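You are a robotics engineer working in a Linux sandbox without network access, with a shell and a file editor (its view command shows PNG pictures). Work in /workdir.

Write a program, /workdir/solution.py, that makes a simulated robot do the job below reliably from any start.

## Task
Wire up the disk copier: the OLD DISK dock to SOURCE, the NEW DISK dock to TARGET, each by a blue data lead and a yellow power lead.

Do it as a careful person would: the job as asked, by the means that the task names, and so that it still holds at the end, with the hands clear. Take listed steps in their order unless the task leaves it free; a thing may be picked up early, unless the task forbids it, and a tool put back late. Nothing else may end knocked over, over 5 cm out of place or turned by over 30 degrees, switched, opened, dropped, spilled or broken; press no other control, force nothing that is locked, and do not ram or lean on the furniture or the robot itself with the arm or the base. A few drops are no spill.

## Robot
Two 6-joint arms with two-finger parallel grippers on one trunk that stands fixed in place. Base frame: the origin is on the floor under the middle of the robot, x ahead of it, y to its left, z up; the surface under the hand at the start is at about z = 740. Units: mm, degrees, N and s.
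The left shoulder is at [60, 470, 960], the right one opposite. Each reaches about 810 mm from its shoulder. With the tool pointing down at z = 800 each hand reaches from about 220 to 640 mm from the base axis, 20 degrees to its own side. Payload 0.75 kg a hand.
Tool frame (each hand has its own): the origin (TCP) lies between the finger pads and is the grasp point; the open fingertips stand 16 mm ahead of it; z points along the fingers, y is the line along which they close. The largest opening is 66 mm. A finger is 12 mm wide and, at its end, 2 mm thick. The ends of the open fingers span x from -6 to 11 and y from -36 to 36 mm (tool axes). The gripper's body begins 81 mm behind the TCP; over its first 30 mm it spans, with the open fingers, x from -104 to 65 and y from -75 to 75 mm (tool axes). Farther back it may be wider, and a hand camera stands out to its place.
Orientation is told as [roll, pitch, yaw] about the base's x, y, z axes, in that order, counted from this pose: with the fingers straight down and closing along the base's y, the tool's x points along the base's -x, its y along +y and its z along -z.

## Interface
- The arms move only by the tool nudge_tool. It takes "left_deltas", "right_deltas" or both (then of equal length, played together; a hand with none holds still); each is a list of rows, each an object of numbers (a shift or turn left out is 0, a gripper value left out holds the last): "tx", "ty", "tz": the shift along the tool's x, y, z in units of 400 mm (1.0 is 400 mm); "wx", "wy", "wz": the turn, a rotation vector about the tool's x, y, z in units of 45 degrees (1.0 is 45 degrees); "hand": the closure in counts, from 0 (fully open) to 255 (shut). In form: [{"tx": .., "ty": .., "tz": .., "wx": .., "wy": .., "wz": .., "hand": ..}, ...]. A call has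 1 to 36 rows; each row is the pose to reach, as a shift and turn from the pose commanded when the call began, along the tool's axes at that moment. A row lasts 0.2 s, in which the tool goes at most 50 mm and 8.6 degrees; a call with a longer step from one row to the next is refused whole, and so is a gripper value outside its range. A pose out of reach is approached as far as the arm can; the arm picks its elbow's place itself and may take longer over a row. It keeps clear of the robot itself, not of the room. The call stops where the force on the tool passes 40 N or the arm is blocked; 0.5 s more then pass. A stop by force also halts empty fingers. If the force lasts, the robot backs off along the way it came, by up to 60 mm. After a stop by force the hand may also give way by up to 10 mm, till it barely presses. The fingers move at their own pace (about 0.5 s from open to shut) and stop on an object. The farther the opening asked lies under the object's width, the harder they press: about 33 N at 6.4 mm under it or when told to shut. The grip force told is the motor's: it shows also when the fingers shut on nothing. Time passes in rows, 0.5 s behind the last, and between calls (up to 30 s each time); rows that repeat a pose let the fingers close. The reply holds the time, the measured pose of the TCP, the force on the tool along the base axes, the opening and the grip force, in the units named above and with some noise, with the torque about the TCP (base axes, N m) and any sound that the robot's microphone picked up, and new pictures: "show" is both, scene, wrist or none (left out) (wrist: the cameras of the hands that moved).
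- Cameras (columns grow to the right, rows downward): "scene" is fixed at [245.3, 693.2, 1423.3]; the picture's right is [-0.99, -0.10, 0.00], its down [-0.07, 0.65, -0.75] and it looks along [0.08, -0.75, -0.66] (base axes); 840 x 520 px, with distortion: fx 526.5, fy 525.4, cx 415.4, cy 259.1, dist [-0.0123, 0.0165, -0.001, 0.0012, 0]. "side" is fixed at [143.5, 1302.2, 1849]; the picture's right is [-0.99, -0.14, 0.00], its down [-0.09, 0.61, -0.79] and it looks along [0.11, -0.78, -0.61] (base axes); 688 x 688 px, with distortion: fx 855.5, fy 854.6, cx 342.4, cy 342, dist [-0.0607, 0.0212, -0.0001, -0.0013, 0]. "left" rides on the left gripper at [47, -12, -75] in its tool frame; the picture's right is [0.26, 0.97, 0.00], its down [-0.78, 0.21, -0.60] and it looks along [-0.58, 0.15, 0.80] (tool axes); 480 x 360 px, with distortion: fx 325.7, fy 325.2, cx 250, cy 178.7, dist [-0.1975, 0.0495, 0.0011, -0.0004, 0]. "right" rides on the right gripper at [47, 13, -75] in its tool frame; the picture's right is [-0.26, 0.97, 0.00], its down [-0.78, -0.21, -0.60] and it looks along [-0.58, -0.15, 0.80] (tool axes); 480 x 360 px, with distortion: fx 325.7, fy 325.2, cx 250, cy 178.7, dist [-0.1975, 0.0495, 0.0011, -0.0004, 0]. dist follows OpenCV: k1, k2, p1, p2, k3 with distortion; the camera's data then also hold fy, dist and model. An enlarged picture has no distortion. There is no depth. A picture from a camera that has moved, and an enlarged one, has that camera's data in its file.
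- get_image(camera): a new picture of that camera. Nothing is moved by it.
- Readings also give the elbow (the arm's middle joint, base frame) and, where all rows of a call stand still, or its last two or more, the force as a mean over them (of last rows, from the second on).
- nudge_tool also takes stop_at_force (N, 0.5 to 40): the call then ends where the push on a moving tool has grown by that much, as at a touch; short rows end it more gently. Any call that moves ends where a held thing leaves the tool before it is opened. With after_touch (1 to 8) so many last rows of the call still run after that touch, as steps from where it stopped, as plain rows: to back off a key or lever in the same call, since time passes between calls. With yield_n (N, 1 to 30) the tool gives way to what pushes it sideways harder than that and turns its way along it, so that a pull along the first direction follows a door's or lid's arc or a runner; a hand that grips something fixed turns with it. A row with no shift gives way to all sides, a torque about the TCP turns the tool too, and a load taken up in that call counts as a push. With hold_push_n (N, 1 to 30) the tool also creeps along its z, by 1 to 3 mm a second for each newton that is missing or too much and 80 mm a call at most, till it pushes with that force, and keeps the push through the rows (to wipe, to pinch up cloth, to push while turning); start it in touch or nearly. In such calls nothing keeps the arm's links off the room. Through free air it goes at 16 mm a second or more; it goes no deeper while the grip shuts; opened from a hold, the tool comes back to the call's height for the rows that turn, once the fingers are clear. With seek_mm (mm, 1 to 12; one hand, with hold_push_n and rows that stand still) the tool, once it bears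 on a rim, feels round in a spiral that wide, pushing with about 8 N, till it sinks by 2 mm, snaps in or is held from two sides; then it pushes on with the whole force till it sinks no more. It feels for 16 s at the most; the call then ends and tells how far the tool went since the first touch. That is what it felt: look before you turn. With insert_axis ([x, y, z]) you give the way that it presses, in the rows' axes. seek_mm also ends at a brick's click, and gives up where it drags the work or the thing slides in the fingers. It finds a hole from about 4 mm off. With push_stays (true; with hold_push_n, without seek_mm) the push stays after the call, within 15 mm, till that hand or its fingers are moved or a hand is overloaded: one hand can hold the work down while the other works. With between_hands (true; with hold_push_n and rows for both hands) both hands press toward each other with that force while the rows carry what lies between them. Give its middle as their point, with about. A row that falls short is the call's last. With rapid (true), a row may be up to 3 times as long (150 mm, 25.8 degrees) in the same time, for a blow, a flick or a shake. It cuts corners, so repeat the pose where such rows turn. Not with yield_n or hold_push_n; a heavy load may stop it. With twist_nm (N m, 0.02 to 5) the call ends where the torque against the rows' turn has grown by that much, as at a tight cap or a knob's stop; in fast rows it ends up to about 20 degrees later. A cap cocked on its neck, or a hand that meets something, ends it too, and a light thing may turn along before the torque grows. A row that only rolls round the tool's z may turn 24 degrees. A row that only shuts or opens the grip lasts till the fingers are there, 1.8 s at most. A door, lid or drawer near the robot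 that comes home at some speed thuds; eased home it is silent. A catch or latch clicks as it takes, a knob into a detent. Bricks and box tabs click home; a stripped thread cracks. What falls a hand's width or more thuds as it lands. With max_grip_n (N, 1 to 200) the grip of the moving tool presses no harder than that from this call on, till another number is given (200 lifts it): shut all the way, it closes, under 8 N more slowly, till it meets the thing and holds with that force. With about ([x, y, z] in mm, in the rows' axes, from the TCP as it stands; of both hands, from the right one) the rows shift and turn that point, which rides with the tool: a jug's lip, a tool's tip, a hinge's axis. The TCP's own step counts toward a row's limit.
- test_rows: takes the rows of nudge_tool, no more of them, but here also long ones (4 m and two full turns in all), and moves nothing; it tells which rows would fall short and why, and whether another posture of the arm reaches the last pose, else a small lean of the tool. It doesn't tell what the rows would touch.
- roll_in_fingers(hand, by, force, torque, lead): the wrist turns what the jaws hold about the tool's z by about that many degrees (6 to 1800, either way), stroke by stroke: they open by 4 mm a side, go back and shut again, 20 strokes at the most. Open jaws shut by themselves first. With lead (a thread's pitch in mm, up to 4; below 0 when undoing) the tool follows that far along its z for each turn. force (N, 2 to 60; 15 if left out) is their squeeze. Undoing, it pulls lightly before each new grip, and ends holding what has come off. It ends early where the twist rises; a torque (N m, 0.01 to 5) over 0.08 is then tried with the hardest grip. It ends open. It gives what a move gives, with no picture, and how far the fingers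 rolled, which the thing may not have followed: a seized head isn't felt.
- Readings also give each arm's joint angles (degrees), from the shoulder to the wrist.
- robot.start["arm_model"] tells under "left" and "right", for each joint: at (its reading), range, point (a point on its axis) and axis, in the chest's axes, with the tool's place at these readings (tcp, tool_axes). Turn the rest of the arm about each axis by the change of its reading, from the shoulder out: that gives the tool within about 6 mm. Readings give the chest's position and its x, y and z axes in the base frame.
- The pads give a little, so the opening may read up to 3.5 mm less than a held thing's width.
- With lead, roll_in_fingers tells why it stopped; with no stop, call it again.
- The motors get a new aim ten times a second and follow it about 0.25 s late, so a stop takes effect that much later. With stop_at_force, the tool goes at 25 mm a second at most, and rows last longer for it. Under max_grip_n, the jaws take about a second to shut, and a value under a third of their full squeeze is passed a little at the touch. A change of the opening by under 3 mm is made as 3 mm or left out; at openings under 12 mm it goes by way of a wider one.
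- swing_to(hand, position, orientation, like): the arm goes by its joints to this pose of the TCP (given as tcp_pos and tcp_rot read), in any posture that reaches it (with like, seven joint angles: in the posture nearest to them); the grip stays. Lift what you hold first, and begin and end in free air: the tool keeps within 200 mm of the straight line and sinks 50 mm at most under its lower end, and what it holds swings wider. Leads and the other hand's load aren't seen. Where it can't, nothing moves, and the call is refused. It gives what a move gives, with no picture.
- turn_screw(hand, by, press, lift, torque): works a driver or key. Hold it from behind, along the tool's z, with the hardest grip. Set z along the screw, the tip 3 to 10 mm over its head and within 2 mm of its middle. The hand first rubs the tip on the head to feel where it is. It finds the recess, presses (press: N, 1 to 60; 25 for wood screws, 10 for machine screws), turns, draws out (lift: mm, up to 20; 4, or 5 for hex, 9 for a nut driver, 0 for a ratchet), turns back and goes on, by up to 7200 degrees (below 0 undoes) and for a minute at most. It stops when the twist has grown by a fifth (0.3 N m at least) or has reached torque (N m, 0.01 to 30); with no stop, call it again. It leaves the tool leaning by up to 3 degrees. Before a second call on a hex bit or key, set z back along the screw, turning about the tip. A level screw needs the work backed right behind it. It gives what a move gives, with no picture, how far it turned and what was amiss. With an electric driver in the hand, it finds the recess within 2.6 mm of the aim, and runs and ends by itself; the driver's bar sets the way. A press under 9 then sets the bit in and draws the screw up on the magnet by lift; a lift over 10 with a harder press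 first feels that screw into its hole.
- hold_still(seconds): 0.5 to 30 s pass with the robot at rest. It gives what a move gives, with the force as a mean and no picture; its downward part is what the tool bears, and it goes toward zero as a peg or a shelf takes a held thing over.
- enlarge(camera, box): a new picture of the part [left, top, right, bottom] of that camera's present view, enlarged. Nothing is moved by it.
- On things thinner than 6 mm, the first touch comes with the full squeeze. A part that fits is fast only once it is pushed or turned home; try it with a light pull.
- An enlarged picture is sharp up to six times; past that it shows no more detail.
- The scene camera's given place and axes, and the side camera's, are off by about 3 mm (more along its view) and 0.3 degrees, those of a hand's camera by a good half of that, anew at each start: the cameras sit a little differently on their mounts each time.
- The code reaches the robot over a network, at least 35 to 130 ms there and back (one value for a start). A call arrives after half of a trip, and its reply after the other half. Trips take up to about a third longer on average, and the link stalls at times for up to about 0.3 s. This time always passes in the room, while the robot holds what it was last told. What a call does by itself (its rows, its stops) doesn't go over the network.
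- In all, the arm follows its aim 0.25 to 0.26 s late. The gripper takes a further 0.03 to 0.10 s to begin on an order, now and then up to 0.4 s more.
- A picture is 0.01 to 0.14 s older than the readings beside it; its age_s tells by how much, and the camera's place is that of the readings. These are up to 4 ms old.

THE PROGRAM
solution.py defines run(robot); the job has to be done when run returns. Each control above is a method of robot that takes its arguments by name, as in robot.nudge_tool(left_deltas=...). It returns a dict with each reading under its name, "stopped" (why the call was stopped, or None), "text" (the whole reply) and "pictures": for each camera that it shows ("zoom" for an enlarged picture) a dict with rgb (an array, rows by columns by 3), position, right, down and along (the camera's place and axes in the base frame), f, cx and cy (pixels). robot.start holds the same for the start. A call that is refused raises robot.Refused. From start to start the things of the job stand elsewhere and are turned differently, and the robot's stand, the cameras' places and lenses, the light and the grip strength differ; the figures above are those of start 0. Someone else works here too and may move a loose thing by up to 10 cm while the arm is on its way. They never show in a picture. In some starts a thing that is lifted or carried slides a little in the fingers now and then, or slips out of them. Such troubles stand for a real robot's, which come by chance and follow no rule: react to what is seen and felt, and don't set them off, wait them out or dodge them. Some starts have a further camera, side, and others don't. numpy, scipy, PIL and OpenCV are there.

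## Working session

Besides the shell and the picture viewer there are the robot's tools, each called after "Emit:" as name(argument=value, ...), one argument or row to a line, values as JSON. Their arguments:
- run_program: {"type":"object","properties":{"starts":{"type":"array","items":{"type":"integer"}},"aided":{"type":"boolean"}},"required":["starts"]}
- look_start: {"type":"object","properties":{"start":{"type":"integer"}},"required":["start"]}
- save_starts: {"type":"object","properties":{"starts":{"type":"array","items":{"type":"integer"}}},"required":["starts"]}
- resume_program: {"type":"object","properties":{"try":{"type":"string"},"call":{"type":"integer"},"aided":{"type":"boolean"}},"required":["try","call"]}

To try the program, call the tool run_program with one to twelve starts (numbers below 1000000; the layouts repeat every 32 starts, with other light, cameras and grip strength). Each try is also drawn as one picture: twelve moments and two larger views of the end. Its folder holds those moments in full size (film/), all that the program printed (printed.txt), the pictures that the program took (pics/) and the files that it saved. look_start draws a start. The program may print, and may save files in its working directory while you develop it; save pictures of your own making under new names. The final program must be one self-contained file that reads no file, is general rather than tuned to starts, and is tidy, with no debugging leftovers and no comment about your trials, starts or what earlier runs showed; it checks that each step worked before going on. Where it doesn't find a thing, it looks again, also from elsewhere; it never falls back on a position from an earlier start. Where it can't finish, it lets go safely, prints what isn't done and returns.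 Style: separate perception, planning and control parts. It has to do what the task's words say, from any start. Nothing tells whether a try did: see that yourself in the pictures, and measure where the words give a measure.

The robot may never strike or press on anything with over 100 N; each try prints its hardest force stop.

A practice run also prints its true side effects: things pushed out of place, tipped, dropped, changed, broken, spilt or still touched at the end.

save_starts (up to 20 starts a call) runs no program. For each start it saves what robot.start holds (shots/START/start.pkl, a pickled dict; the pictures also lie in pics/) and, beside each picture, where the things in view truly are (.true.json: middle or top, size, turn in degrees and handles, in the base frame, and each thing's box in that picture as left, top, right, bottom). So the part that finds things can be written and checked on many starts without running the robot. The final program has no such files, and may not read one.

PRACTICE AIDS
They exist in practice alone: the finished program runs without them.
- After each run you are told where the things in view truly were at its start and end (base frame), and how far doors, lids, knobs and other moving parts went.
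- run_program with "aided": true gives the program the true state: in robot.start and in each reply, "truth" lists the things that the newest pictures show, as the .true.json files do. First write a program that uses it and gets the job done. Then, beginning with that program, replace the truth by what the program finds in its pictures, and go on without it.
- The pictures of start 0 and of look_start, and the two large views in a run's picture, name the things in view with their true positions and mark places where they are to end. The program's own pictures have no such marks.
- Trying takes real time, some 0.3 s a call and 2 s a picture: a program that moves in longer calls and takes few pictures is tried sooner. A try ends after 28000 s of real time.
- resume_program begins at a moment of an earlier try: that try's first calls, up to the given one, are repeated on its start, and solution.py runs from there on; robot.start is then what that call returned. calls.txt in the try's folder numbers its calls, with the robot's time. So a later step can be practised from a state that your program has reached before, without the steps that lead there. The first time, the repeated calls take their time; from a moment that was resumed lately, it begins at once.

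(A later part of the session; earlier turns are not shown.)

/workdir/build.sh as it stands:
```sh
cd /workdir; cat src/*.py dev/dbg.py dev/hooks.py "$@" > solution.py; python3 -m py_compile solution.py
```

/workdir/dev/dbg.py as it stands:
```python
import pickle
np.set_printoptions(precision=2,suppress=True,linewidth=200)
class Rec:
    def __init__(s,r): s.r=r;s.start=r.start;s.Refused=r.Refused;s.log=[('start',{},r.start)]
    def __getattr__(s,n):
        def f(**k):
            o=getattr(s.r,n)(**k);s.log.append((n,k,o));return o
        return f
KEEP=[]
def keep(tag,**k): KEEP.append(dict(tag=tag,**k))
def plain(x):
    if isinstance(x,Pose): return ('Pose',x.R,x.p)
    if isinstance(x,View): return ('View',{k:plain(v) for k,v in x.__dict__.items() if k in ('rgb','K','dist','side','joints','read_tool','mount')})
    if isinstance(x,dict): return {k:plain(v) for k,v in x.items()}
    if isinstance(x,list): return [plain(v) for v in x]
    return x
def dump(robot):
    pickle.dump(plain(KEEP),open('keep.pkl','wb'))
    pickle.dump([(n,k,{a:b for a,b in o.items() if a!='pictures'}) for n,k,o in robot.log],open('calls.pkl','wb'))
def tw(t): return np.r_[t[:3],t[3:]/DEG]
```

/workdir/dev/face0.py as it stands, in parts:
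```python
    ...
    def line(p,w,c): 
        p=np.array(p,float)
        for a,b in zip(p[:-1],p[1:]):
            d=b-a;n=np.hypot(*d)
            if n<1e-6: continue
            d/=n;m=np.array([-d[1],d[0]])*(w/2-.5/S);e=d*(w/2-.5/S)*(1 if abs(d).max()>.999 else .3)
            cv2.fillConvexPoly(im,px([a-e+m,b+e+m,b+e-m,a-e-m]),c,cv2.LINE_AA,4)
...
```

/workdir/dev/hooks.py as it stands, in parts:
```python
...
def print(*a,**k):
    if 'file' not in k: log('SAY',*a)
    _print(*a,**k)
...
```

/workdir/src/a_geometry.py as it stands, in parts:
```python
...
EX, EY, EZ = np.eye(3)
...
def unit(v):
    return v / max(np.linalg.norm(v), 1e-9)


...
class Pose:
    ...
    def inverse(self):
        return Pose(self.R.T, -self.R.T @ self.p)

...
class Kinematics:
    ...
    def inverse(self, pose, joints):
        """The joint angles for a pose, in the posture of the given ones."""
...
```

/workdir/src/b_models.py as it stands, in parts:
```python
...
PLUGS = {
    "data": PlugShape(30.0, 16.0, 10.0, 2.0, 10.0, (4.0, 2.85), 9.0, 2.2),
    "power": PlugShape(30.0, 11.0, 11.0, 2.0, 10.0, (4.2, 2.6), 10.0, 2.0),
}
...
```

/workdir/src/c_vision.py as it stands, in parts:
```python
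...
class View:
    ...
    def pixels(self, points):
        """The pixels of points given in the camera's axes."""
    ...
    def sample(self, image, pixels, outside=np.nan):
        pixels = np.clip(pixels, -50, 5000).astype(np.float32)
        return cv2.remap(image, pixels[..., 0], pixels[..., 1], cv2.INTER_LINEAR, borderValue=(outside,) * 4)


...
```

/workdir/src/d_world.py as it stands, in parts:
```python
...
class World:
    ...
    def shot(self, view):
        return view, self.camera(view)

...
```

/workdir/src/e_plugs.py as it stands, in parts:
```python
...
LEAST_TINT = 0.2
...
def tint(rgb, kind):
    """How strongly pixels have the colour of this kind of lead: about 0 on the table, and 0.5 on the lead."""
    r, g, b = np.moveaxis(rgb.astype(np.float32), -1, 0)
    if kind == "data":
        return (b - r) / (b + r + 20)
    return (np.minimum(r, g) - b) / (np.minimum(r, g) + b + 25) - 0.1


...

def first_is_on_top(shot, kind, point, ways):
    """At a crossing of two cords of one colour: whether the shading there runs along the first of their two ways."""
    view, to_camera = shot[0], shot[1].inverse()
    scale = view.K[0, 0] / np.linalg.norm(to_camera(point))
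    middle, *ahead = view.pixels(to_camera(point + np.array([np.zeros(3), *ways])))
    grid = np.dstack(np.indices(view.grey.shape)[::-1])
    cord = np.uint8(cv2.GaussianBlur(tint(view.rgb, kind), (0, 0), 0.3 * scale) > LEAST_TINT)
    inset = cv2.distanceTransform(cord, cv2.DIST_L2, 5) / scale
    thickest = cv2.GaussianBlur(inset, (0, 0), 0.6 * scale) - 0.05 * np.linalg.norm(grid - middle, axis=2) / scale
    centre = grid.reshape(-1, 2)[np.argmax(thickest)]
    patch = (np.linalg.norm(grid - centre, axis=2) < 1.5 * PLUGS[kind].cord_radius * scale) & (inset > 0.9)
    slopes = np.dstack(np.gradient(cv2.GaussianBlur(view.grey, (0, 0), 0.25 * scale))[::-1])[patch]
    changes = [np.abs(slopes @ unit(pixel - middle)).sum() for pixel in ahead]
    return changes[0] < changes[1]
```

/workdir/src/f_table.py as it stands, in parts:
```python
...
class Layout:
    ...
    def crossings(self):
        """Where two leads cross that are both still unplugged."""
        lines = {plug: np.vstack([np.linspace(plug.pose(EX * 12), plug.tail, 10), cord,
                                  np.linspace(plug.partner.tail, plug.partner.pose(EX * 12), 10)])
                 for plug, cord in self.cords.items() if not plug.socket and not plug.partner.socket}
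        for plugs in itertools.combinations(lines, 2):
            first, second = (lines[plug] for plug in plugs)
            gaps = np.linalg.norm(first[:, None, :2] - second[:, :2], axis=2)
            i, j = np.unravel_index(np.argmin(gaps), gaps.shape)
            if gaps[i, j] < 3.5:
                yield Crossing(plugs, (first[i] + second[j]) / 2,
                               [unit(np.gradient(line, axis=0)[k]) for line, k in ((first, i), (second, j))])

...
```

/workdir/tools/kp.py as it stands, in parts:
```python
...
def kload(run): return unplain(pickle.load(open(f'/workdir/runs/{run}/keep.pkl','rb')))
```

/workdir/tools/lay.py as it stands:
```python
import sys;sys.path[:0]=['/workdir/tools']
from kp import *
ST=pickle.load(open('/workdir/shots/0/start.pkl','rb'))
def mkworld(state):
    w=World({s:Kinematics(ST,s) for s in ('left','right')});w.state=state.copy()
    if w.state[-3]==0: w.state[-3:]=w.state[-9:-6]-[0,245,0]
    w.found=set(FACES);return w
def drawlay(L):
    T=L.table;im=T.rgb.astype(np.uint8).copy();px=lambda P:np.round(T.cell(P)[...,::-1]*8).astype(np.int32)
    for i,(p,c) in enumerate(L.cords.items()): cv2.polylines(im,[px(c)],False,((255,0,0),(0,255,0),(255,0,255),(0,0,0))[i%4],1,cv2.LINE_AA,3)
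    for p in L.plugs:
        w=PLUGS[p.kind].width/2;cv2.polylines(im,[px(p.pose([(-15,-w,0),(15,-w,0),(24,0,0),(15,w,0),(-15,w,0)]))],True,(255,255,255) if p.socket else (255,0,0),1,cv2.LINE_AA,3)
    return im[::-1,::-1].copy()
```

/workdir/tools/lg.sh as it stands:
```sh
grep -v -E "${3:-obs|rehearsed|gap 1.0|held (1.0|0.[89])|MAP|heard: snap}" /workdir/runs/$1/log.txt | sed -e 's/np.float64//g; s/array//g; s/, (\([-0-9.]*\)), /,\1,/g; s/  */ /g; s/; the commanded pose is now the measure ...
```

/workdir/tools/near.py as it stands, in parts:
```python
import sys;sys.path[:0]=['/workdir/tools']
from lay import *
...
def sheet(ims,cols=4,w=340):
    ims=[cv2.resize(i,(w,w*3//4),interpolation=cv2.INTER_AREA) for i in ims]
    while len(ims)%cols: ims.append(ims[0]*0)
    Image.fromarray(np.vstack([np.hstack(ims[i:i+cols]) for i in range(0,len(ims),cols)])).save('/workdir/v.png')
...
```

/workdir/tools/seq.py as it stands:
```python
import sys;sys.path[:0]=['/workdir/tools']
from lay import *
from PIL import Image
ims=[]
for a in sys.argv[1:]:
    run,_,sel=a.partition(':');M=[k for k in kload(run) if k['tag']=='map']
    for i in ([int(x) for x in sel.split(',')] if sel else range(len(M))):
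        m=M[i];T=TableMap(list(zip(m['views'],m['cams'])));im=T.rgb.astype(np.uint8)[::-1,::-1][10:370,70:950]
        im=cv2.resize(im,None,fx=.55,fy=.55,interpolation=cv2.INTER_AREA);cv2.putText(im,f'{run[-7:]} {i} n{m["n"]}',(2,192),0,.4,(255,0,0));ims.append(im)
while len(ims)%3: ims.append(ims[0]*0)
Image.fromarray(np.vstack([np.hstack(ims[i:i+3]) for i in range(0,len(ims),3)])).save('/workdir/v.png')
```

```bash
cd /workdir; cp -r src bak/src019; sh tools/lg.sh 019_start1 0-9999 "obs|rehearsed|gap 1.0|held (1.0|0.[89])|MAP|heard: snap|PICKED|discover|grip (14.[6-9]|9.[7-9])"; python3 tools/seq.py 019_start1
```

```text
38 CROSS [ 280. -150. 742.] lower data [ 447. -174. 745.]
38 STEP (1.8, 'power', ([401., 199., 746.]), 0, 'left', 'SOURCE', None, ([ 2.4, 0. , 12.7]),21.0,29.0)
41 loose 1.0 [ 2.58 -0.34 0.2 ] [ 1.08 -0.74 3.09]
64 PUSH left SOURCE power True [[1.7, -0.3, 0.5], (4,2.6,8), (9,3.9,10), (14,4.7,16), (18,5.8,19), (22,6.3,20), (26,10.7,24)] end [10.68 -1.4 -0.17] [-23.8 2.5 -5.3]
70 gap 0.98 power -0.47
81 CROSS [ 277. -155. 742.] lower data [ 448. -177. 745.]
81 STEP (0.06, 'power', ([469., 292., 746.]), 0, 'left', 'OLD DISK', None, ([ 2.4, 0. , 13.4]),31.0,29.0)
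84 loose 1.0 [ 2.12 1.74 -0.1 ] [ 0.47 -0.75 -0.14]
106 PUSH left OLD DISK power True [[2.6, -0.4, 0.9], (4,3.3,8), (9,4.2,13), (14,5.0,18), (18,7.4,19), (22,9.7,23)] end [ 9.71 -0.92 0.41] [-23.3 1.2 -2.3]
112 gap 0.98 power -0.21
123 CROSS [ 279. -152. 742.] lower data [433. -56. 745.]
123 STEP (2.3, 'data', ([353., 8., 745.]), 0, 'left', 'OLD DISK', (([429., 136., 745.]), 0), ([ 0.2, 0. , 13.9]),20.0,34.0)
126 loose 1.0 [ 2.76 3.66 -0.4 ] [ 0.74 -0.89 -0.41]
146 CROSS [369. -61. 742.] lower data [409. -88. 745.]
146 STEP (2.76, 'data', ([433., -55., 745.]), 0, 'right', 'TARGET', None, ([ 2.6, 0. , 13.5]),26.0,34.0)
157 CROSS [372. -58. 742.] lower data [431. 138. 745.]
157 STEP (1.97, 'data', ([435., -52., 745.]), 0, 'right', 'TARGET', None, ([ 2.6, 0. , 13.5]),26.0,34.0)
160 loose 1.0 [-0.2 -1.1 -0.87] [-0.92 -1.36 1.16]
179 PUSH right TARGET data True [[0.9, 0.1, -0.3], (4,2.9,6), (9,4.4,12), (14,6.7,16), (18,10.0,18)] end [ 9.97 -0.74 -0.9 ] [-17.9 -0.6 -1.3]
194 STEP (0.09, 'data', ([ 448., -174., 745.]), 0, 'right', 'NEW DISK', None, ([ 2.6, 0. , 13.9]),31.0,34.0)
197 loose 1.0 [-1.53 2.4 -0.95] [-0.48 -0.51 0.96]
220 PUSH right NEW DISK data True [[1.8, 0.4, 0.9], (4,3.2,9), (9,3.9,12), (14,4.9,16), (18,6.0,20), (22,7.8,20), (26,9.6,26)] end [ 9.63 -0.53 0.58] [-25.5 -0.7 -2. ]
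235 STEP (2.58, 'power', ([ 402., -359., 746.]), 0, 'right', 'NEW DISK', (([ 377., -335., 746.]), 0), ([ 0.1, 0. , 13.5]),20.0,29.0)
238 loose 0.99 [-0.44 1.73 0.04] [-0.79 -1.04 0.59]
257 STEP (2.63, 'data', ([ 405., -133., 745.]), 0, 'right', 'SOURCE', None, ([ 2.6, 0. , 13.9]),31.0,34.0)
266 STEP (1.79, 'data', ([ 404., -135., 745.]), 0, 'right', 'SOURCE', None, ([ 2.6, 0. , 13.9]),31.0,34.0)
270 loose 1.0 [-1.29 4.28 -0.2 ] [0.31 2.75 0.98]
289 PUSH right SOURCE data True [[1.4, 1.5, -0.3], (4,1.7,11), (9,4.9,11), (14,7.3,14), (18,10.8,22)] end [10.84 -0.71 -0.54] [-22.5 -7.7 0.1]
295 gap 0.99 data -0.3
305 STEP (0.06, 'data', ([426., 126., 745.]), 0, 'left', 'OLD DISK', None, ([ 2.6, 0. , 13.9]),31.0,34.0)
308 loose 1.0 [ 2.71 2.69 -0.51] [0.68 0.95 0.47]
331 PUSH left OLD DISK data True [[1.4, -0.4, -0.1], (4,3.2,6), (9,3.8,9), (14,4.8,13), (18,5.6,16), (22,6.9,15), (26,9.0,18)] end [ 8.96 -0.26 -0.3 ] [-17.6 -2.1 -7.1]
346 STEP (2.61, 'power', ([ 433., -246., 746.]), 0, 'right', 'TARGET', None, ([ 2.4, 0. , 13.1]),26.0,29.0)
355 STEP (2.57, 'power', ([ 432., -242., 746.]), 0, 'right', 'TARGET', None, ([ 2.4, 0. , 13.1]),26.0,29.0)
358 loose 1.0 [-1.88 1.56 -0.45] [-0.66 -1.28 0.58]
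380 PUSH right TARGET power True [[1.7, 0.2, -0.6], (4,2.5,8), (9,4.3,11), (14,5.6,14), (18,6.1,19), (22,7.1,23), (26,10.8,26)] end [10.83 -0.46 -0.79] [-25.7 -3.4 -3.5]
386 gap 0.98 power -0.42
395 STEP (0.06, 'power', ([ 384., -331., 746.]), 0, 'right', 'NEW DISK', None, ([ 2.4, 0. , 13.4]),31.0,29.0)
398 loose 1.0 [-0.68 2.31 -1.05] [-0.55 -0.77 -1.11]
419 PUSH right NEW DISK power True [[2.2, 0.4, 0.7], (4,3.8,8), (9,4.5,11), (14,6.1,17), (18,8.8,16)] end [8.83 0.15 0.57] [-16.5 0.9 -1.8]
425 gap 0.97 power 0.73
440 gap 0.94 power 0.74
443 gap 0.97 power 0.19
454 gap 0.99 power 0.05
457 gap 0.98 power 0.22
462 SAY All four leads are plugged in.
```

View /workdir/v.png

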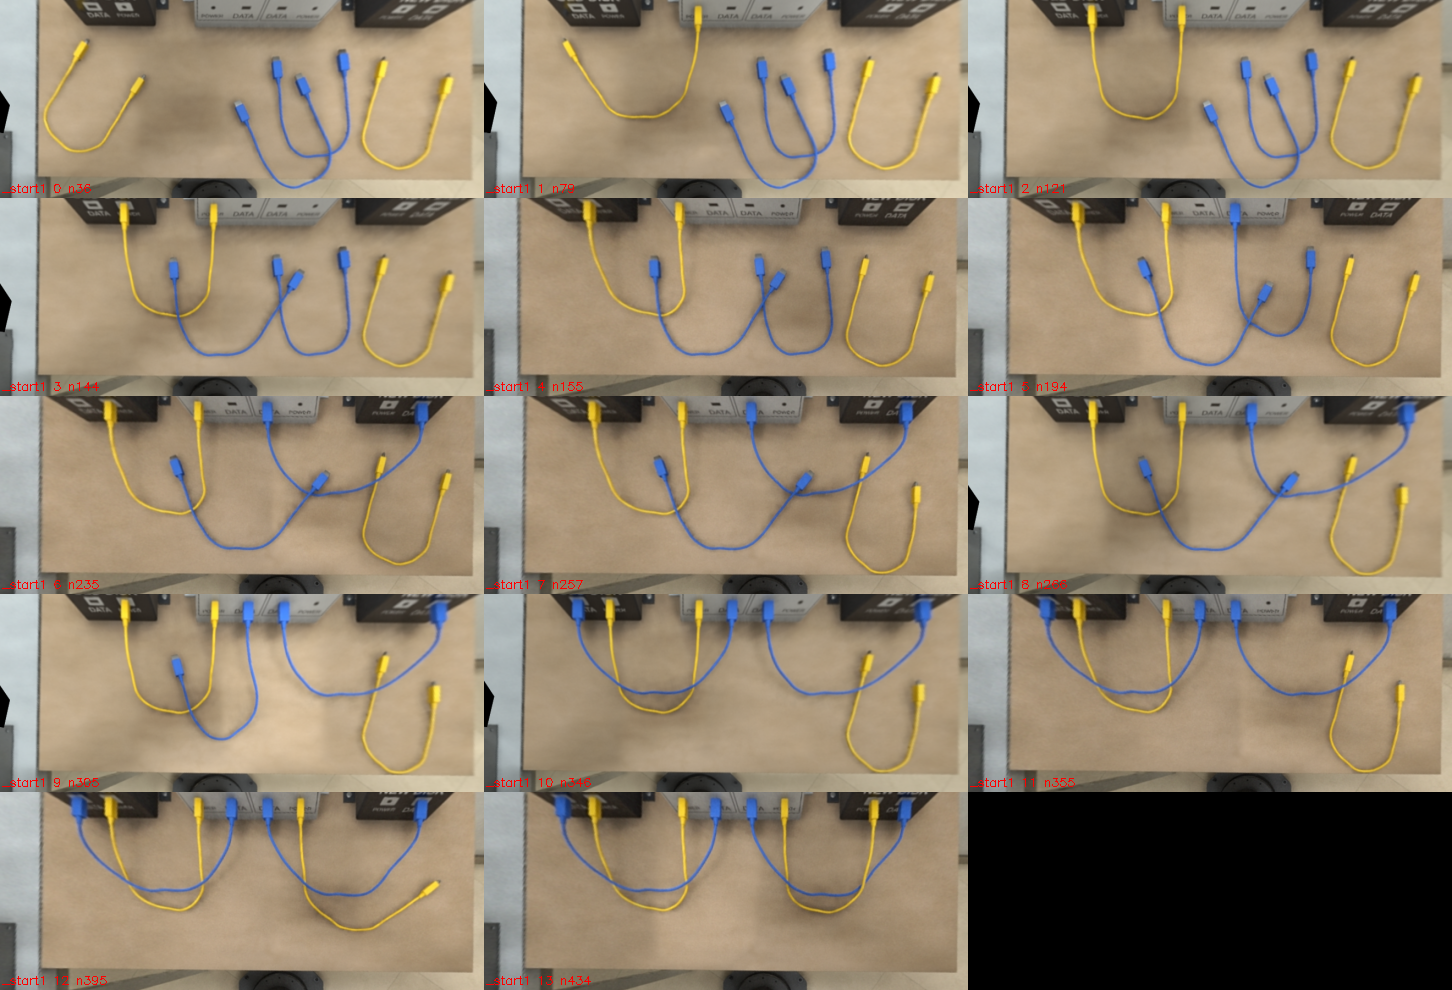

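```bash
cd /workdir; cat > tools/cross.py <<'E'
import sys;sys.path[:0]=['/workdir/tools']
from near import *
ims=[]
for run in sys.argv[1:]:
    for k in kload(run):
        if k['tag']!='cross': continue
        v=k['view'];im=v.rgb.copy();tc=k['cam'].inverse()
        first=first_is_on_top((v,k['cam']),k['kind'],k['point'],k['ways'])
        w=k['ways'][0 if first else 1];P=v.pixels(tc(k['point']+np.outer([-1,1],w)*20+np.cross(EZ,w)*8))
        cv2.line(im,*np.int32(P),(255,0,0),2);cv2.circle(im,np.int32(v.pixels(tc(k['point']))),2,(255,0,0),-1)
        cv2.putText(im,run[-4:]+' '+str(k['n']),(4,30),0,1,(255,0,0),2);ims.append(im)
print(im.shape);sheet(ims,5,280)
E
python3 tools/cross.py 019_start1 019_start3
```

```text
(358, 480, 3)
```

View /workdir/v.png

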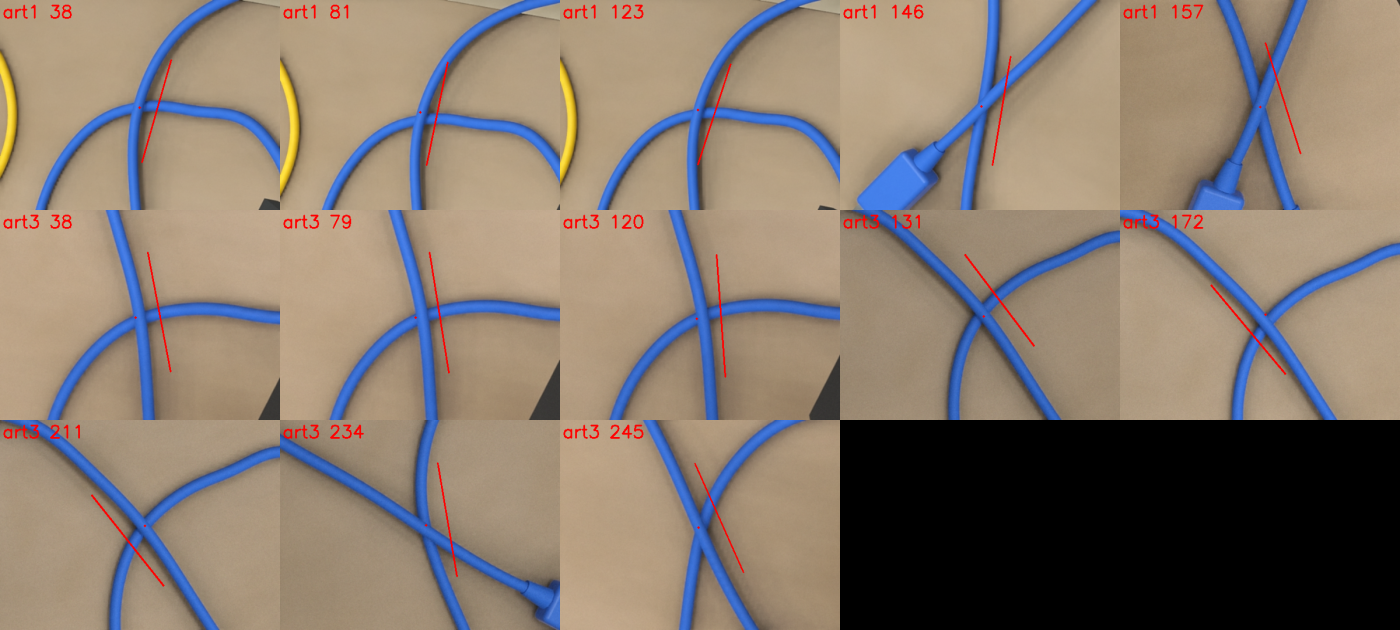

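```bash
cd /workdir; python3 - <<'E'
p='src/e_plugs.py';s=open(p).read()
a=s.index("def first_is_on_top(")
s=s[:a]+'''def first_is_on_top(shot, kind, point, ways):
    """At a crossing of two cords of one colour: whether the shading runs on more evenly along the first."""
    view, to_camera = shot[0], shot[1].inverse()
    scale = view.K[0, 0] / np.linalg.norm(to_camera(point))
    cord = np.uint8(cv2.GaussianBlur(tint(view.rgb, kind), (0, 0), 0.3 * scale) > LEAST_TINT)
    inset = np.minimum(cv2.distanceTransform(cord, cv2.DIST_L2, 5) / scale, PLUGS[kind].cord_radius)
    grey = cv2.GaussianBlur(view.grey, (0, 0), 0.25 * scale)
    along = np.arange(-18, 18.1, 0.5)
    arcs = np.array([offset + slope * along + bend * along ** 2 for offset, slope, bend in
                     itertools.product(np.linspace(-4, 4, 17), np.linspace(-0.3, 0.3, 13), np.linspace(-0.02, 0.02, 9))])

    def pixels(way, across):
        return view.pixels(to_camera(point + along[:, None] * way + across[..., None] * np.cross(EZ, way)))

    roughness = []
    for way in ways:
        spine = arcs[np.argmax(view.sample(inset, pixels(way, arcs), 0.0).sum(axis=1))]
        strip = view.sample(grey, pixels(way, spine + np.array([[-0.8], [0], [0.8]])), 0.0)[:, np.abs(along) < 9]
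        roughness.append(np.abs(np.diff(strip)).sum())
    return roughness[0] < roughness[1]


'''
open(p,'w').write(s)
p='src/f_table.py';s=open(p).read()
s=s.replace('''                               [unit(np.gradient(line, axis=0)[k]) for line, k in ((first, i), (second, j))])''','''                               [unit(line[:k + 5][-1] - line[max(k - 4, 0)]) for line, k in ((first, i), (second, j))])''')
open(p,'w').write(s)
E
sed -i 's/    return roughness\[0\] < roughness\[1\]/    print(np.round(roughness)); return roughness[0] < roughness[1]/' src/e_plugs.py; python3 tools/cross.py 019_start1 019_start3 | tr '\n' ' '; sed -i 's/print(np.round(roughness)); //' src/e_plugs.py
```

```text
[ 41. 370.] [366.  41.] [ 44. 385.] [268.  35.] [ 75. 287.] [ 55. 305.] [ 41. 310.] [ 56. 305.] [304.  59.] [346.  52.] [347.  69.] [ 69. 296.] [ 60. 284.] (358, 480, 3) 
```

View /workdir/v.png

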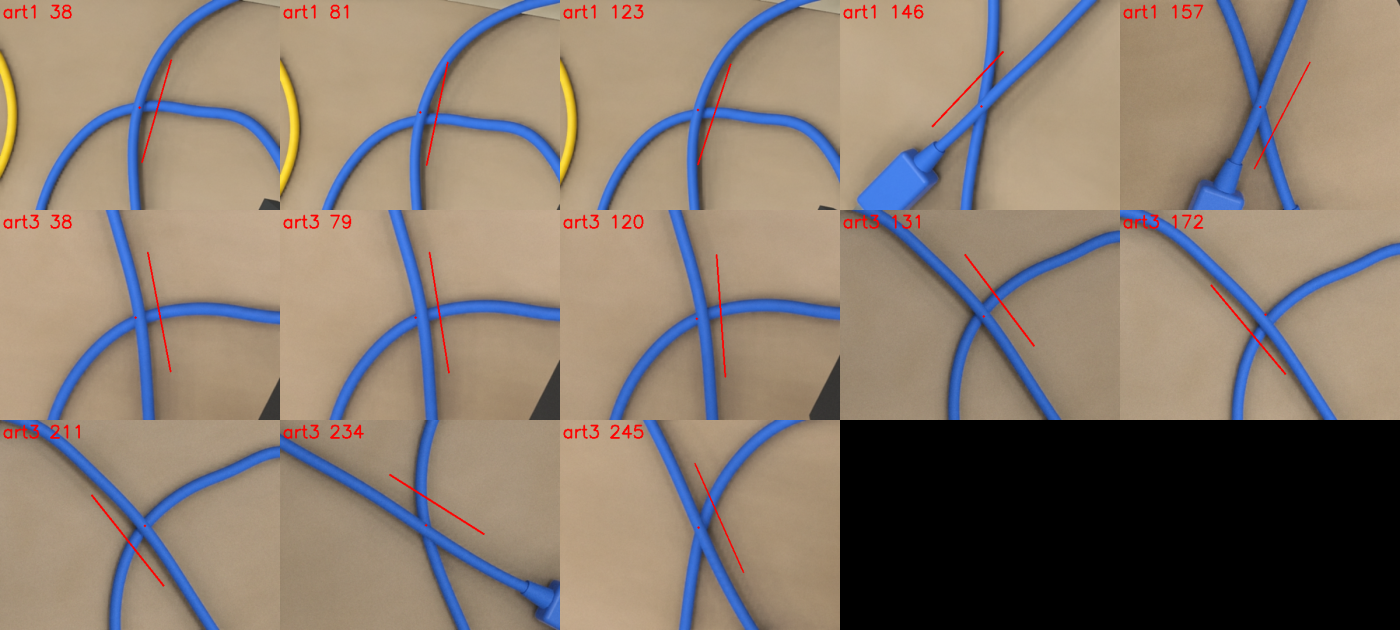

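```bash
cd /workdir; sh build.sh
```

```text
(no output)
```

Emit:
run_program(
  starts=[2,8,10,12,24,31],
)

```text
start 2: the program ran to its end; ended at 481 s after 396 calls; force stops 0; side effects: none; picture: runs/020_start2/film.png
truly, at the start (base frame, mm): blue data lead middle [264.0, 202.0, 744.0]; blue data plug middle [375.0, 251.0, 745.0], turned -93.0 degrees; blue data plug middle [363.0, 134.0, 745.0], turned -97.0 degrees; blue data lead middle [299.0, 8.0, 743.0]; blue data plug middle [394.0, 82.0, 745.0], turned -82.0 degrees; blue data plug middle [411.0, -37.0, 745.0], turned -82.0 degrees; yellow power lead middle [289.0, 320.0, 743.0]; yellow power plug middle [371.0, 408.0, 745.0], turned -73.0 degrees; yellow power plug middle [406.0, 293.0, 745.0], turned -74.0 degrees; yellow power lead middle [284.0, -106.0, 744.0]; yellow power plug middle [334.0, 4.0, 746.0], turned -55.0 degrees; yellow power plug middle [405.0, -94.0, 745.0], turned -55.0 degrees
truly, at the end (base frame, mm): blue data lead middle [358.0, 240.0, 773.0]; blue data plug middle [444.0, 360.0, 792.0], turned -90.0 degrees; blue data plug middle [444.0, 119.0, 792.0], turned -91.0 degrees; blue data lead middle [358.0, -60.0, 774.0]; blue data plug middle [444.0, 62.0, 792.0], turned -88.0 degrees; blue data plug middle [444.0, -180.0, 792.0], turned -90.0 degrees; yellow power lead middle [345.0, 240.0, 766.0]; yellow power plug middle [445.0, 310.0, 792.0], turned -90.0 degrees; yellow power plug middle [444.0, 170.0, 792.0], turned -90.0 degrees; yellow power lead middle [345.0, -61.0, 767.0]; yellow power plug middle [444.0, 10.0, 792.0], turned -89.0 degrees; yellow power plug middle [445.0, -130.0, 792.0], turned -90.0 degrees; blue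 screw stand middle [320.0, 660.0, 745.0], turned -90.0 degrees; vented base cover middle [160.0, 625.0, 747.0], turned -90.0 degrees
truly, parts that move: electric cross screwdriver shaft turns from 0 (shut) to 360 (open) degrees: 0 at the start, 0 to 0 on the way, 0 at the end
All four leads are plugged in.
dS dO pS pO pT pN dT dN real 506 s

start 8: the program ran to its end; ended at 505 s after 404 calls; force stops 0; side effects: none; picture: runs/020_start8/film.png
truly, at the start (base frame, mm): blue data lead middle [259.0, -19.0, 744.0]; blue data plug middle [371.0, 26.0, 745.0], turned -97.0 degrees; blue data plug middle [354.0, -92.0, 745.0], turned -99.0 degrees; blue data lead middle [283.0, -30.0, 743.0]; blue data plug middle [406.0, -41.0, 745.0], turned -124.0 degrees; blue data plug middle [333.0, -139.0, 745.0], turned -120.0 degrees; yellow power lead middle [257.0, 293.0, 743.0]; yellow power plug middle [378.0, 301.0, 745.0], turned -116.0 degrees; yellow power plug middle [325.0, 193.0, 745.0], turned -116.0 degrees; yellow power lead middle [267.0, -268.0, 743.0]; yellow power plug middle [364.0, -196.0, 745.0], turned -83.0 degrees; yellow power plug middle [378.0, -315.0, 745.0], turned -83.0 degrees
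truly, at the end (base frame, mm): blue data lead middle [357.0, 139.0, 778.0]; blue data plug middle [444.0, 260.0, 793.0], turned -90.0 degrees; blue data plug middle [444.0, 18.0, 792.0], turned -91.0 degrees; blue data lead middle [359.0, -159.0, 772.0]; blue data plug middle [444.0, -38.0, 792.0], turned -90.0 degrees; blue data plug middle [444.0, -280.0, 792.0], turned -90.0 degrees; yellow power lead middle [345.0, 140.0, 768.0]; yellow power plug middle [445.0, 210.0, 792.0], turned -90.0 degrees; yellow power plug middle [444.0, 70.0, 792.0], turned -90.0 degrees; yellow power lead middle [344.0, -157.0, 765.0]; yellow power plug middle [444.0, -90.0, 791.0], turned -90.0 degrees; yellow power plug middle [444.0, -230.0, 792.0], turned -91.0 degrees; blue screw stand middle [320.0, 560.0, 745.0], turned -90.0 degrees; vented base cover middle [160.0, 525.0, 747.0], turned -90.0 degrees; electric cross screwdriver middle [379.0, 750.0, 899.0], turned -90.0 degrees; tool block middle [380.0, 750.0, 775.0], turned -90.0 degrees
truly, parts that move: way bar (green end pushed in: it drives in; red: o slides from -5 (shut) to 5 (open) mm: 5 at the start, 5 to 5 on the way, 5 at the end
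All four leads are plugged in.
pS pO dm dS dO pT pN dN dT real 539 s

start 10: the program ran to its end; ended at 574 s after 466 calls; force stops 0; side effects: none; picture: runs/020_start10/film.png
truly, at the start (base frame, mm): blue data lead middle [268.0, -28.0, 744.0]; blue data plug middle [370.0, 37.0, 745.0], turned -87.0 degrees; blue data plug middle [376.0, -83.0, 745.0], turned -87.0 degrees; blue data lead middle [298.0, -100.0, 743.0]; blue data plug middle [406.0, -45.0, 745.0], turned -93.0 degrees; blue data plug middle [400.0, -165.0, 745.0], turned -93.0 degrees; yellow power lead middle [350.0, 298.0, 743.0]; yellow power plug middle [471.0, 297.0, 745.0], turned -120.0 degrees; yellow power plug middle [411.0, 193.0, 745.0], turned -120.0 degrees; yellow power lead middle [336.0, -315.0, 743.0]; yellow power plug middle [429.0, -237.0, 745.0], turned -80.0 degrees; yellow power plug middle [450.0, -355.0, 745.0], turned -80.0 degrees
truly, at the end (base frame, mm): blue data lead middle [407.0, 139.0, 777.0]; blue data plug middle [494.0, 260.0, 792.0], turned -90.0 degrees; blue data plug middle [494.0, 18.0, 792.0], turned -91.0 degrees; blue data lead middle [407.0, -163.0, 774.0]; blue data plug middle [494.0, -39.0, 792.0], turned -86.0 degrees; blue data plug middle [494.0, -279.0, 792.0], turned -94.0 degrees; yellow power lead middle [394.0, 140.0, 767.0]; yellow power plug middle [493.0, 210.0, 792.0], turned -90.0 degrees; yellow power plug middle [493.0, 70.0, 792.0], turned -90.0 degrees; yellow power lead middle [394.0, -161.0, 769.0]; yellow power plug middle [493.0, -90.0, 792.0], turned -90.0 degrees; yellow power plug middle [494.0, -230.0, 792.0], turned -90.0 degrees; cover screw middle [370.0, 545.0, 752.0],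 turned -90.0 degrees; vented base cover middle [210.0, 525.0, 747.0], turned -90.0 degrees; cover screw middle [370.0, 575.0, 752.0], turned -90.0 degrees; blue screw stand middle [370.0, 560.0, 745.0], turned -90.0 degrees
Trying again: the fingers didn't shut on the plug
All four leads are plugged in.
pS pO dm dS dO dT dN pm pT pN real 630 s

start 12: the program ran to its end; ended at 728 s after 577 calls; force stops 1, the hardest at 40 N; side effects: none; picture: runs/020_start12/film.png
truly, at the start (base frame, mm): blue data lead middle [346.0, 63.0, 743.0]; blue data plug middle [434.0, 147.0, 745.0], turned -76.0 degrees; blue data plug middle [463.0, 30.0, 745.0], turned -76.0 degrees; blue data lead middle [322.0, -127.0, 743.0]; blue data plug middle [388.0, -26.0, 745.0], turned -63.0 degrees; blue data plug middle [443.0, -133.0, 745.0], turned -63.0 degrees; yellow power lead middle [321.0, 151.0, 744.0]; yellow power plug middle [418.0, 223.0, 745.0], turned -83.0 degrees; yellow power plug middle [432.0, 104.0, 745.0], turned -83.0 degrees; yellow power lead middle [248.0, -175.0, 743.0]; yellow power plug middle [358.0, -123.0, 746.0], turned -95.0 degrees; yellow power plug middle [349.0, -243.0, 745.0], turned -94.0 degrees
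truly, at the end (base frame, mm): blue data lead middle [406.0, 136.0, 777.0]; blue data plug middle [494.0, 260.0, 792.0], turned -89.0 degrees; blue data plug middle [494.0, 18.0, 793.0], turned -90.0 degrees; blue data lead middle [408.0, -159.0, 774.0]; blue data plug middle [494.0, -38.0, 792.0], turned -89.0 degrees; blue data plug middle [494.0, -280.0, 793.0], turned -90.0 degrees; yellow power lead middle [404.0, 129.0, 769.0]; yellow power plug middle [495.0, 210.0, 792.0], turned -90.0 degrees; yellow power plug middle [494.0, 70.0, 791.0], turned -90.0 degrees; yellow power lead middle [395.0, -159.0, 767.0]; yellow power plug middle [495.0, -90.0, 792.0], turned -91.0 degrees; yellow power plug middle [495.0, -230.0, 792.0], turned -90.0 degrees; vented base cover middle [210.0, 525.0, 747.0], turned -90.0 degrees
Trying again: something is in the fingers' way
Trying again: something is in the fingers' way
Trying again: something is in the fingers' way
Trying again: something is in the fingers' way
Trying again: something is in the fingers' way
Trying again: something is in the fingers' way
Trying again: something is in the fingers' way
Trying again: something is in the fingers' way
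All four leads are plugged in.
pS pO dO dm dS x pT pN dT dN real 765 s

start 24: the program ran to its end; ended at 723 s after 537 calls; force stops 2, the hardest at 52 N; side effects: none; picture: runs/020_start24/film.png
truly, at the start (base frame, mm): blue data lead middle [245.0, 169.0, 743.0]; blue data plug middle [365.0, 183.0, 745.0], turned -113.0 degrees; blue data plug middle [318.0, 73.0, 745.0], turned -113.0 degrees; blue data lead middle [245.0, -75.0, 743.0]; blue data plug middle [323.0, 17.0, 745.0], turned -70.0 degrees; blue data plug middle [364.0, -96.0, 745.0], turned -70.0 degrees; yellow power lead middle [317.0, 367.0, 743.0]; yellow power plug middle [436.0, 388.0, 745.0], turned -110.0 degrees; yellow power plug middle [395.0, 275.0, 745.0], turned -110.0 degrees; yellow power lead middle [267.0, -273.0, 743.0]; yellow power plug middle [327.0, -168.0, 745.0], turned -59.0 degrees; yellow power plug middle [388.0, -272.0, 745.0], turned -59.0 degrees
truly, at the end (base frame, mm): blue data lead middle [361.0, 184.0, 767.0]; blue data plug middle [444.0, 309.0, 792.0], turned -88.0 degrees; blue data plug middle [444.0, 68.0, 792.0], turned -91.0 degrees; blue data lead middle [358.0, -109.0, 773.0]; blue data plug middle [444.0, 12.0, 792.0], turned -89.0 degrees; blue data plug middle [444.0, -230.0, 792.0], turned -91.0 degrees; yellow power lead middle [344.0, 190.0, 770.0]; yellow power plug middle [445.0, 260.0, 793.0], turned -90.0 degrees; yellow power plug middle [445.0, 120.0, 792.0], turned -90.0 degrees; yellow power lead middle [344.0, -112.0, 770.0]; yellow power plug middle [444.0, -41.0, 792.0], turned -89.0 degrees; yellow power plug middle [445.0, -180.0, 792.0], turned -89.0 degrees; blue screw stand middle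 [320.0, 610.0, 745.0], turned -90.0 degrees; vented base cover middle [160.0, 575.0, 747.0], turned -90.0 degrees; electric cross screwdriver middle [379.0, 800.0, 899.0], turned -90.0 degrees; way bar (green end pushed in: it drives in; red: o middle [374.0, 800.0, 848.0], slid to 5.0 (shut -5.0, open 5.0)
truly, parts that move: way bar (green end pushed in: it drives in; red: o slides from -5 (shut) to 5 (open) mm: 5 at the start, 5 to 5 on the way, 5 at the end
Trying again: the fingers didn't shut on the plug
Trying again: the fingers didn't shut on the plug
Trying again: the plug has slipped out
All four leads are plugged in.
dS dO dT x dN pm pT pN pm pm pS pO real 743 s

start 31: the program ran to its end; ended at 683 s after 539 calls; force stops 0; side effects: none; picture: runs/020_start31/film.png
truly, at the start (base frame, mm): blue data lead middle [321.0, 64.0, 743.0]; blue data plug middle [414.0, 142.0, 745.0], turned -80.0 degrees; blue data plug middle [435.0, 23.0, 745.0], turned -80.0 degrees; blue data lead middle [411.0, -130.0, 746.0]; blue data plug middle [396.0, -39.0, 745.0], turned -68.0 degrees; blue data plug middle [441.0, -150.0, 745.0], turned -68.0 degrees; yellow power lead middle [378.0, 278.0, 743.0]; yellow power plug middle [483.0, 339.0, 745.0], turned -89.0 degrees; yellow power plug middle [484.0, 219.0, 745.0], turned -89.0 degrees; yellow power lead middle [250.0, -98.0, 742.0]; yellow power plug middle [371.0, -86.0, 745.0], turned -114.0 degrees; yellow power plug middle [321.0, -196.0, 745.0], turned -114.0 degrees
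truly, at the end (base frame, mm): blue data lead middle [408.0, 140.0, 770.0]; blue data plug middle [494.0, 260.0, 792.0], turned -89.0 degrees; blue data plug middle [494.0, 19.0, 792.0], turned -93.0 degrees; blue data lead middle [458.0, -170.0, 790.0]; blue data plug middle [494.0, -39.0, 792.0], turned -89.0 degrees; blue data plug middle [494.0, -280.0, 793.0], turned -90.0 degrees; yellow power lead middle [395.0, 138.0, 765.0]; yellow power plug middle [495.0, 210.0, 791.0], turned -90.0 degrees; yellow power plug middle [495.0, 70.0, 791.0], turned -90.0 degrees; yellow power lead middle [395.0, -163.0, 768.0]; yellow power plug middle [495.0, -90.0, 792.0], turned -90.0 degrees; yellow power plug middle [495.0, -230.0, 792.0], turned -90.0 degrees; cover screw middle [370.0, 515.0, 752.0], turned -90.0 degrees; vented base cover middle [210.0, 525.0, 747.0], turned -90.0 degrees; blue screw stand middle [370.0, 560.0, 745.0], turned -90.0 degrees; electric cross screwdriver middle [429.0, 750.0, 899.0], turned -90.0 degrees
truly, parts that move: way bar (green end pushed in: it drives in; red: o slides from -5 (shut) to 5 (open) mm: 5 at the start, 5 to 5 on the way, 5 at the end; electric cross screwdriver shaft turns from 0 (shut) to 360 (open) degrees: 0 at the start, 0 to 0 on the way, 0 at the end
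Trying again: something is in the fingers' way
All four leads are plugged in.
dS dO pN pT dT x dN pm pm pS x x x x x x x x x pO real 759 s
```

```bash
cd /workdir; cp -r src bak/src020
cat > tools/ev.sh <<'E'
# events only
sh /workdir/tools/lg.sh $1 ${2:-0-9999} "obs|rehearsed|gap|held (1.0|0.[89])|MAP|heard: snap|PICKED|discover|grip (14.[6-9]|9.[7-9])|loose (1.0|0.9)|PUSH.*True|CROSS"
E
sh tools/ev.sh 020_start24; echo; sh tools/ev.sh 020_start12
```

```text
36 STEP (1.55, 'data', ([316., 76., 745.]), 0, 'left', 'SOURCE', None, ([ 2.6, 0. , 13.5]),26.0,34.0)
74 STEP (0.21, 'data', ([363., 187., 745.]), 0, 'left', 'OLD DISK', None, ([ 2.6, 0. , 13.9]),31.0,34.0)
113 STEP (2.52, 'power', ([ 324., -164., 746.]), 0, 'right', 'TARGET', None, ([ 2.4, 0. , 13.4]),31.0,29.0)
122 STEP (1.72, 'power', ([ 325., -165., 746.]), 0, 'right', 'TARGET', None, ([ 2.4, 0. , 13.4]),31.0,29.0)
128 ! ['stopped in row 1 (right hand): the force on the tool passed its limit at 52 N (the readings are from after the stop)']
128 grip 21.8 0.1 [1.3 0.7 1.3]
128 SAY Trying again: the fingers didn't shut on the plug
141 STEP (2.0, 'data', ([320., 22., 745.]), 0, 'left', 'TARGET', None, ([ 2.6, 0. , 13.5]),26.0,34.0)
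162 PUSH left TARGET data False [[0.9, -0.9, 0.2], (4,1.2,9)] end [ 1.22 -0.79 0.22] [-8.9 5.4 2. ]
189 STEP (0.06, 'data', ([366., -89., 745.]), 0, 'right', 'NEW DISK', None, ([ 2.6, 0. , 13.9]),31.0,34.0)
227 STEP (2.11, 'power', ([ 329., -168., 746.]), 0, 'right', 'TARGET', None, ([-4.9, 0. , 17.8]),31.0,29.0)
233 ! ['stopped in row 1 (right hand): the force on the tool passed its limit at 52 N (the readings are from after the stop)']
233 grip 25.2 0.0 [ 0.1 2.6 -0.3]
233 SAY Trying again: the fingers didn't shut on the plug
246 STEP (2.48, 'power', ([ 389., -268., 746.]), 0, 'right', 'NEW DISK', (([ 374., -275., 746.]), 0), ([ 0.1, 0. , 13.5]),20.0,29.0)
269 STEP (2.23, 'power', ([ 334., -172., 746.]), 0, 'right', 'TARGET', None, ([-5.3, 0. , 16.8]),26.0,29.0)
307 STEP (0.12, 'power', ([ 378., -270., 746.]), 0, 'right', 'NEW DISK', None, ([ 2.4, 0. , 13.4]),31.0,29.0)
347 STEP (3.54, 'power', ([424., 394., 746.]), 0, 'left', 'OLD DISK', (([374., 365., 746.]), 0), ([ 0.6, 0. , 11.5]),5.0,29.0)
356 STEP (2.8, 'power', ([429., 395., 746.]), 0, 'left', 'OLD DISK', (([374., 365., 746.]), 0), ([ 0.6, 0. , 11.5]),5.0,29.0)
378 STEP (2.4, 'power', ([388., 283., 746.]), 0, 'left', 'SOURCE', None, ([ 2.4, 0. , 13.1]),26.0,29.0)
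381 loose 0.78 None None
384 SEARCH 0.77 [-0.48 -1.51 0.99] [ 0.91 0.26 -2.67]
389 grip 11.5 33.3 [-1. 3.6 5.4]
392 SQUARED 11.3
393 ! ['heard: thud']
393 SAY Trying again: the plug has slipped out
406 STEP (2.77, 'power', ([381., 366., 746.]), 0, 'left', 'OLD DISK', (([374., 365., 746.]), 0), ([ 0.1, 0. , 13.5]),20.0,29.0)
428 STEP (2.85, 'power', ([349., 258., 746.]), 0, 'left', 'SOURCE', None, ([ 0.2, 0. , 14.7]),31.0,29.0)
431 loose 0.82 None None
434 SEARCH 0.78 [-1.33 -0.4 1.24] [ 0.06 0.57 -1.29]
470 STEP (0.06, 'power', ([376., 364., 746.]), 0, 'left', 'OLD DISK', None, ([ 2.4, 0. , 13.4]),31.0,29.0)
537 SAY All four leads are plugged in.

36 STEP (1.5, 'power', ([430., 100., 746.]), 0, 'left', 'SOURCE', None, ([ 2.4, 0. , 13.1]),26.0,29.0)
77 STEP (0.06, 'power', ([416., 223., 746.]), 0, 'left', 'OLD DISK', None, ([ 2.4, 0. , 13.4]),31.0,29.0)
118 STEP (1.56, 'data', ([434., 144., 745.]), 0, 'left', 'OLD DISK', None, ([ 2.6, 0. , 13.9]),31.0,34.0)
157 STEP (2.11, 'data', ([469., 33., 745.]), 0, 'left', 'SOURCE', (([427., 18., 745.]), 0), ([-7.5, 0. , 21.3]),35.0,34.0)
164 grip 15.0 33.3 [-3. 3.7 3.9]
179 STEP (0.0, 'data', ([442., 8., 745.]), 0, 'left', 'SOURCE', None, ([ 2.6, 0. , 13.5]),26.0,34.0)
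198 PUSH left SOURCE data False [[0.2, -2.1, -0.6], (4,0.3,12)] end [ 0.28 -2.05 -0.67] [-11.9 7.3 1.3]
223 STEP (2.3, 'power', ([ 359., -126., 746.]), 0, 'right', 'TARGET', None, ([ 2.4, 0. , 13.1]),26.0,29.0)
232 STEP (1.5, 'power', ([ 354., -120., 746.]), 0, 'right', 'TARGET', None, ([ 2.4, 0. , 13.1]),26.0,29.0)
273 STEP (0.06, 'power', ([ 350., -241., 746.]), 0, 'right', 'NEW DISK', None, ([ 2.4, 0. , 13.4]),31.0,29.0)
311 STEP (1.5, 'data', ([388., -25., 745.]), 0, 'right', 'TARGET', None, ([ 2.6, 0. , 13.5]),26.0,34.0)
316 SAY Trying again: something is in the fingers' way
329 STEP (1.97, 'data', ([388., -24., 745.]), 0, 'right', 'TARGET', None, ([-4.7, 0. , 18.2]),31.0,34.0)
334 SAY Trying again: something is in the fingers' way
347 STEP (2.03, 'data', ([ 442., -131., 745.]), 0, 'right', 'NEW DISK', None, ([ 2.6, 0. , 13.9]),31.0,34.0)
352 SAY Trying again: something is in the fingers' way
365 STEP (2.12, 'data', ([388., -24., 745.]), 0, 'right', 'TARGET', None, ([ 2.6, 0. , 13.2]),21.0,34.0)
370 SAY Trying again: something is in the fingers' way
383 STEP (2.29, 'data', ([ 442., -131., 745.]), 0, 'right', 'NEW DISK', None, ([-5.1, 0. , 17.3]),26.0,34.0)
389 SAY Trying again: something is in the fingers' way
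402 STEP (2.55, 'data', ([388., -25., 745.]), 0, 'right', 'TARGET', None, ([-5.5, 0. , 15.1]),16.0,34.0)
407 SAY Trying again: something is in the fingers' way
420 STEP (2.52, 'data', ([ 443., -130., 745.]), 0, 'right', 'NEW DISK', None, ([ 2.6, 0. , 13.5]),26.0,34.0)
425 SAY Trying again: something is in the fingers' way
438 STEP (2.59, 'data', ([387., -24., 745.]), 0, 'right', 'TARGET', (([402., -39., 745.]), 0), ([ 0.7, 0. , 12. ]),5.0,34.0)
443 SAY Trying again: something is in the fingers' way
456 STEP (2.71, 'data', ([388., -25., 745.]), 0, 'right', 'TARGET', None, ([ 2.7, 0. , 14.1]),36.0,34.0)
462 grip 15.0 32.6 [-4.1 -5.8 6.4]
494 STEP (1.17, 'data', ([ 444., -134., 745.]), 0, 'right', 'NEW DISK', None, ([-4.1, 0. , 19.1]),36.0,34.0)
501 grip 15.0 33.2 [-5.5 -5.9 9.7]
552 ! ['stopped in row 2 (right hand): the force on the tool passed its limit at 40 N (the readings are from after the stop)']
577 SAY All four leads are plugged in.
```

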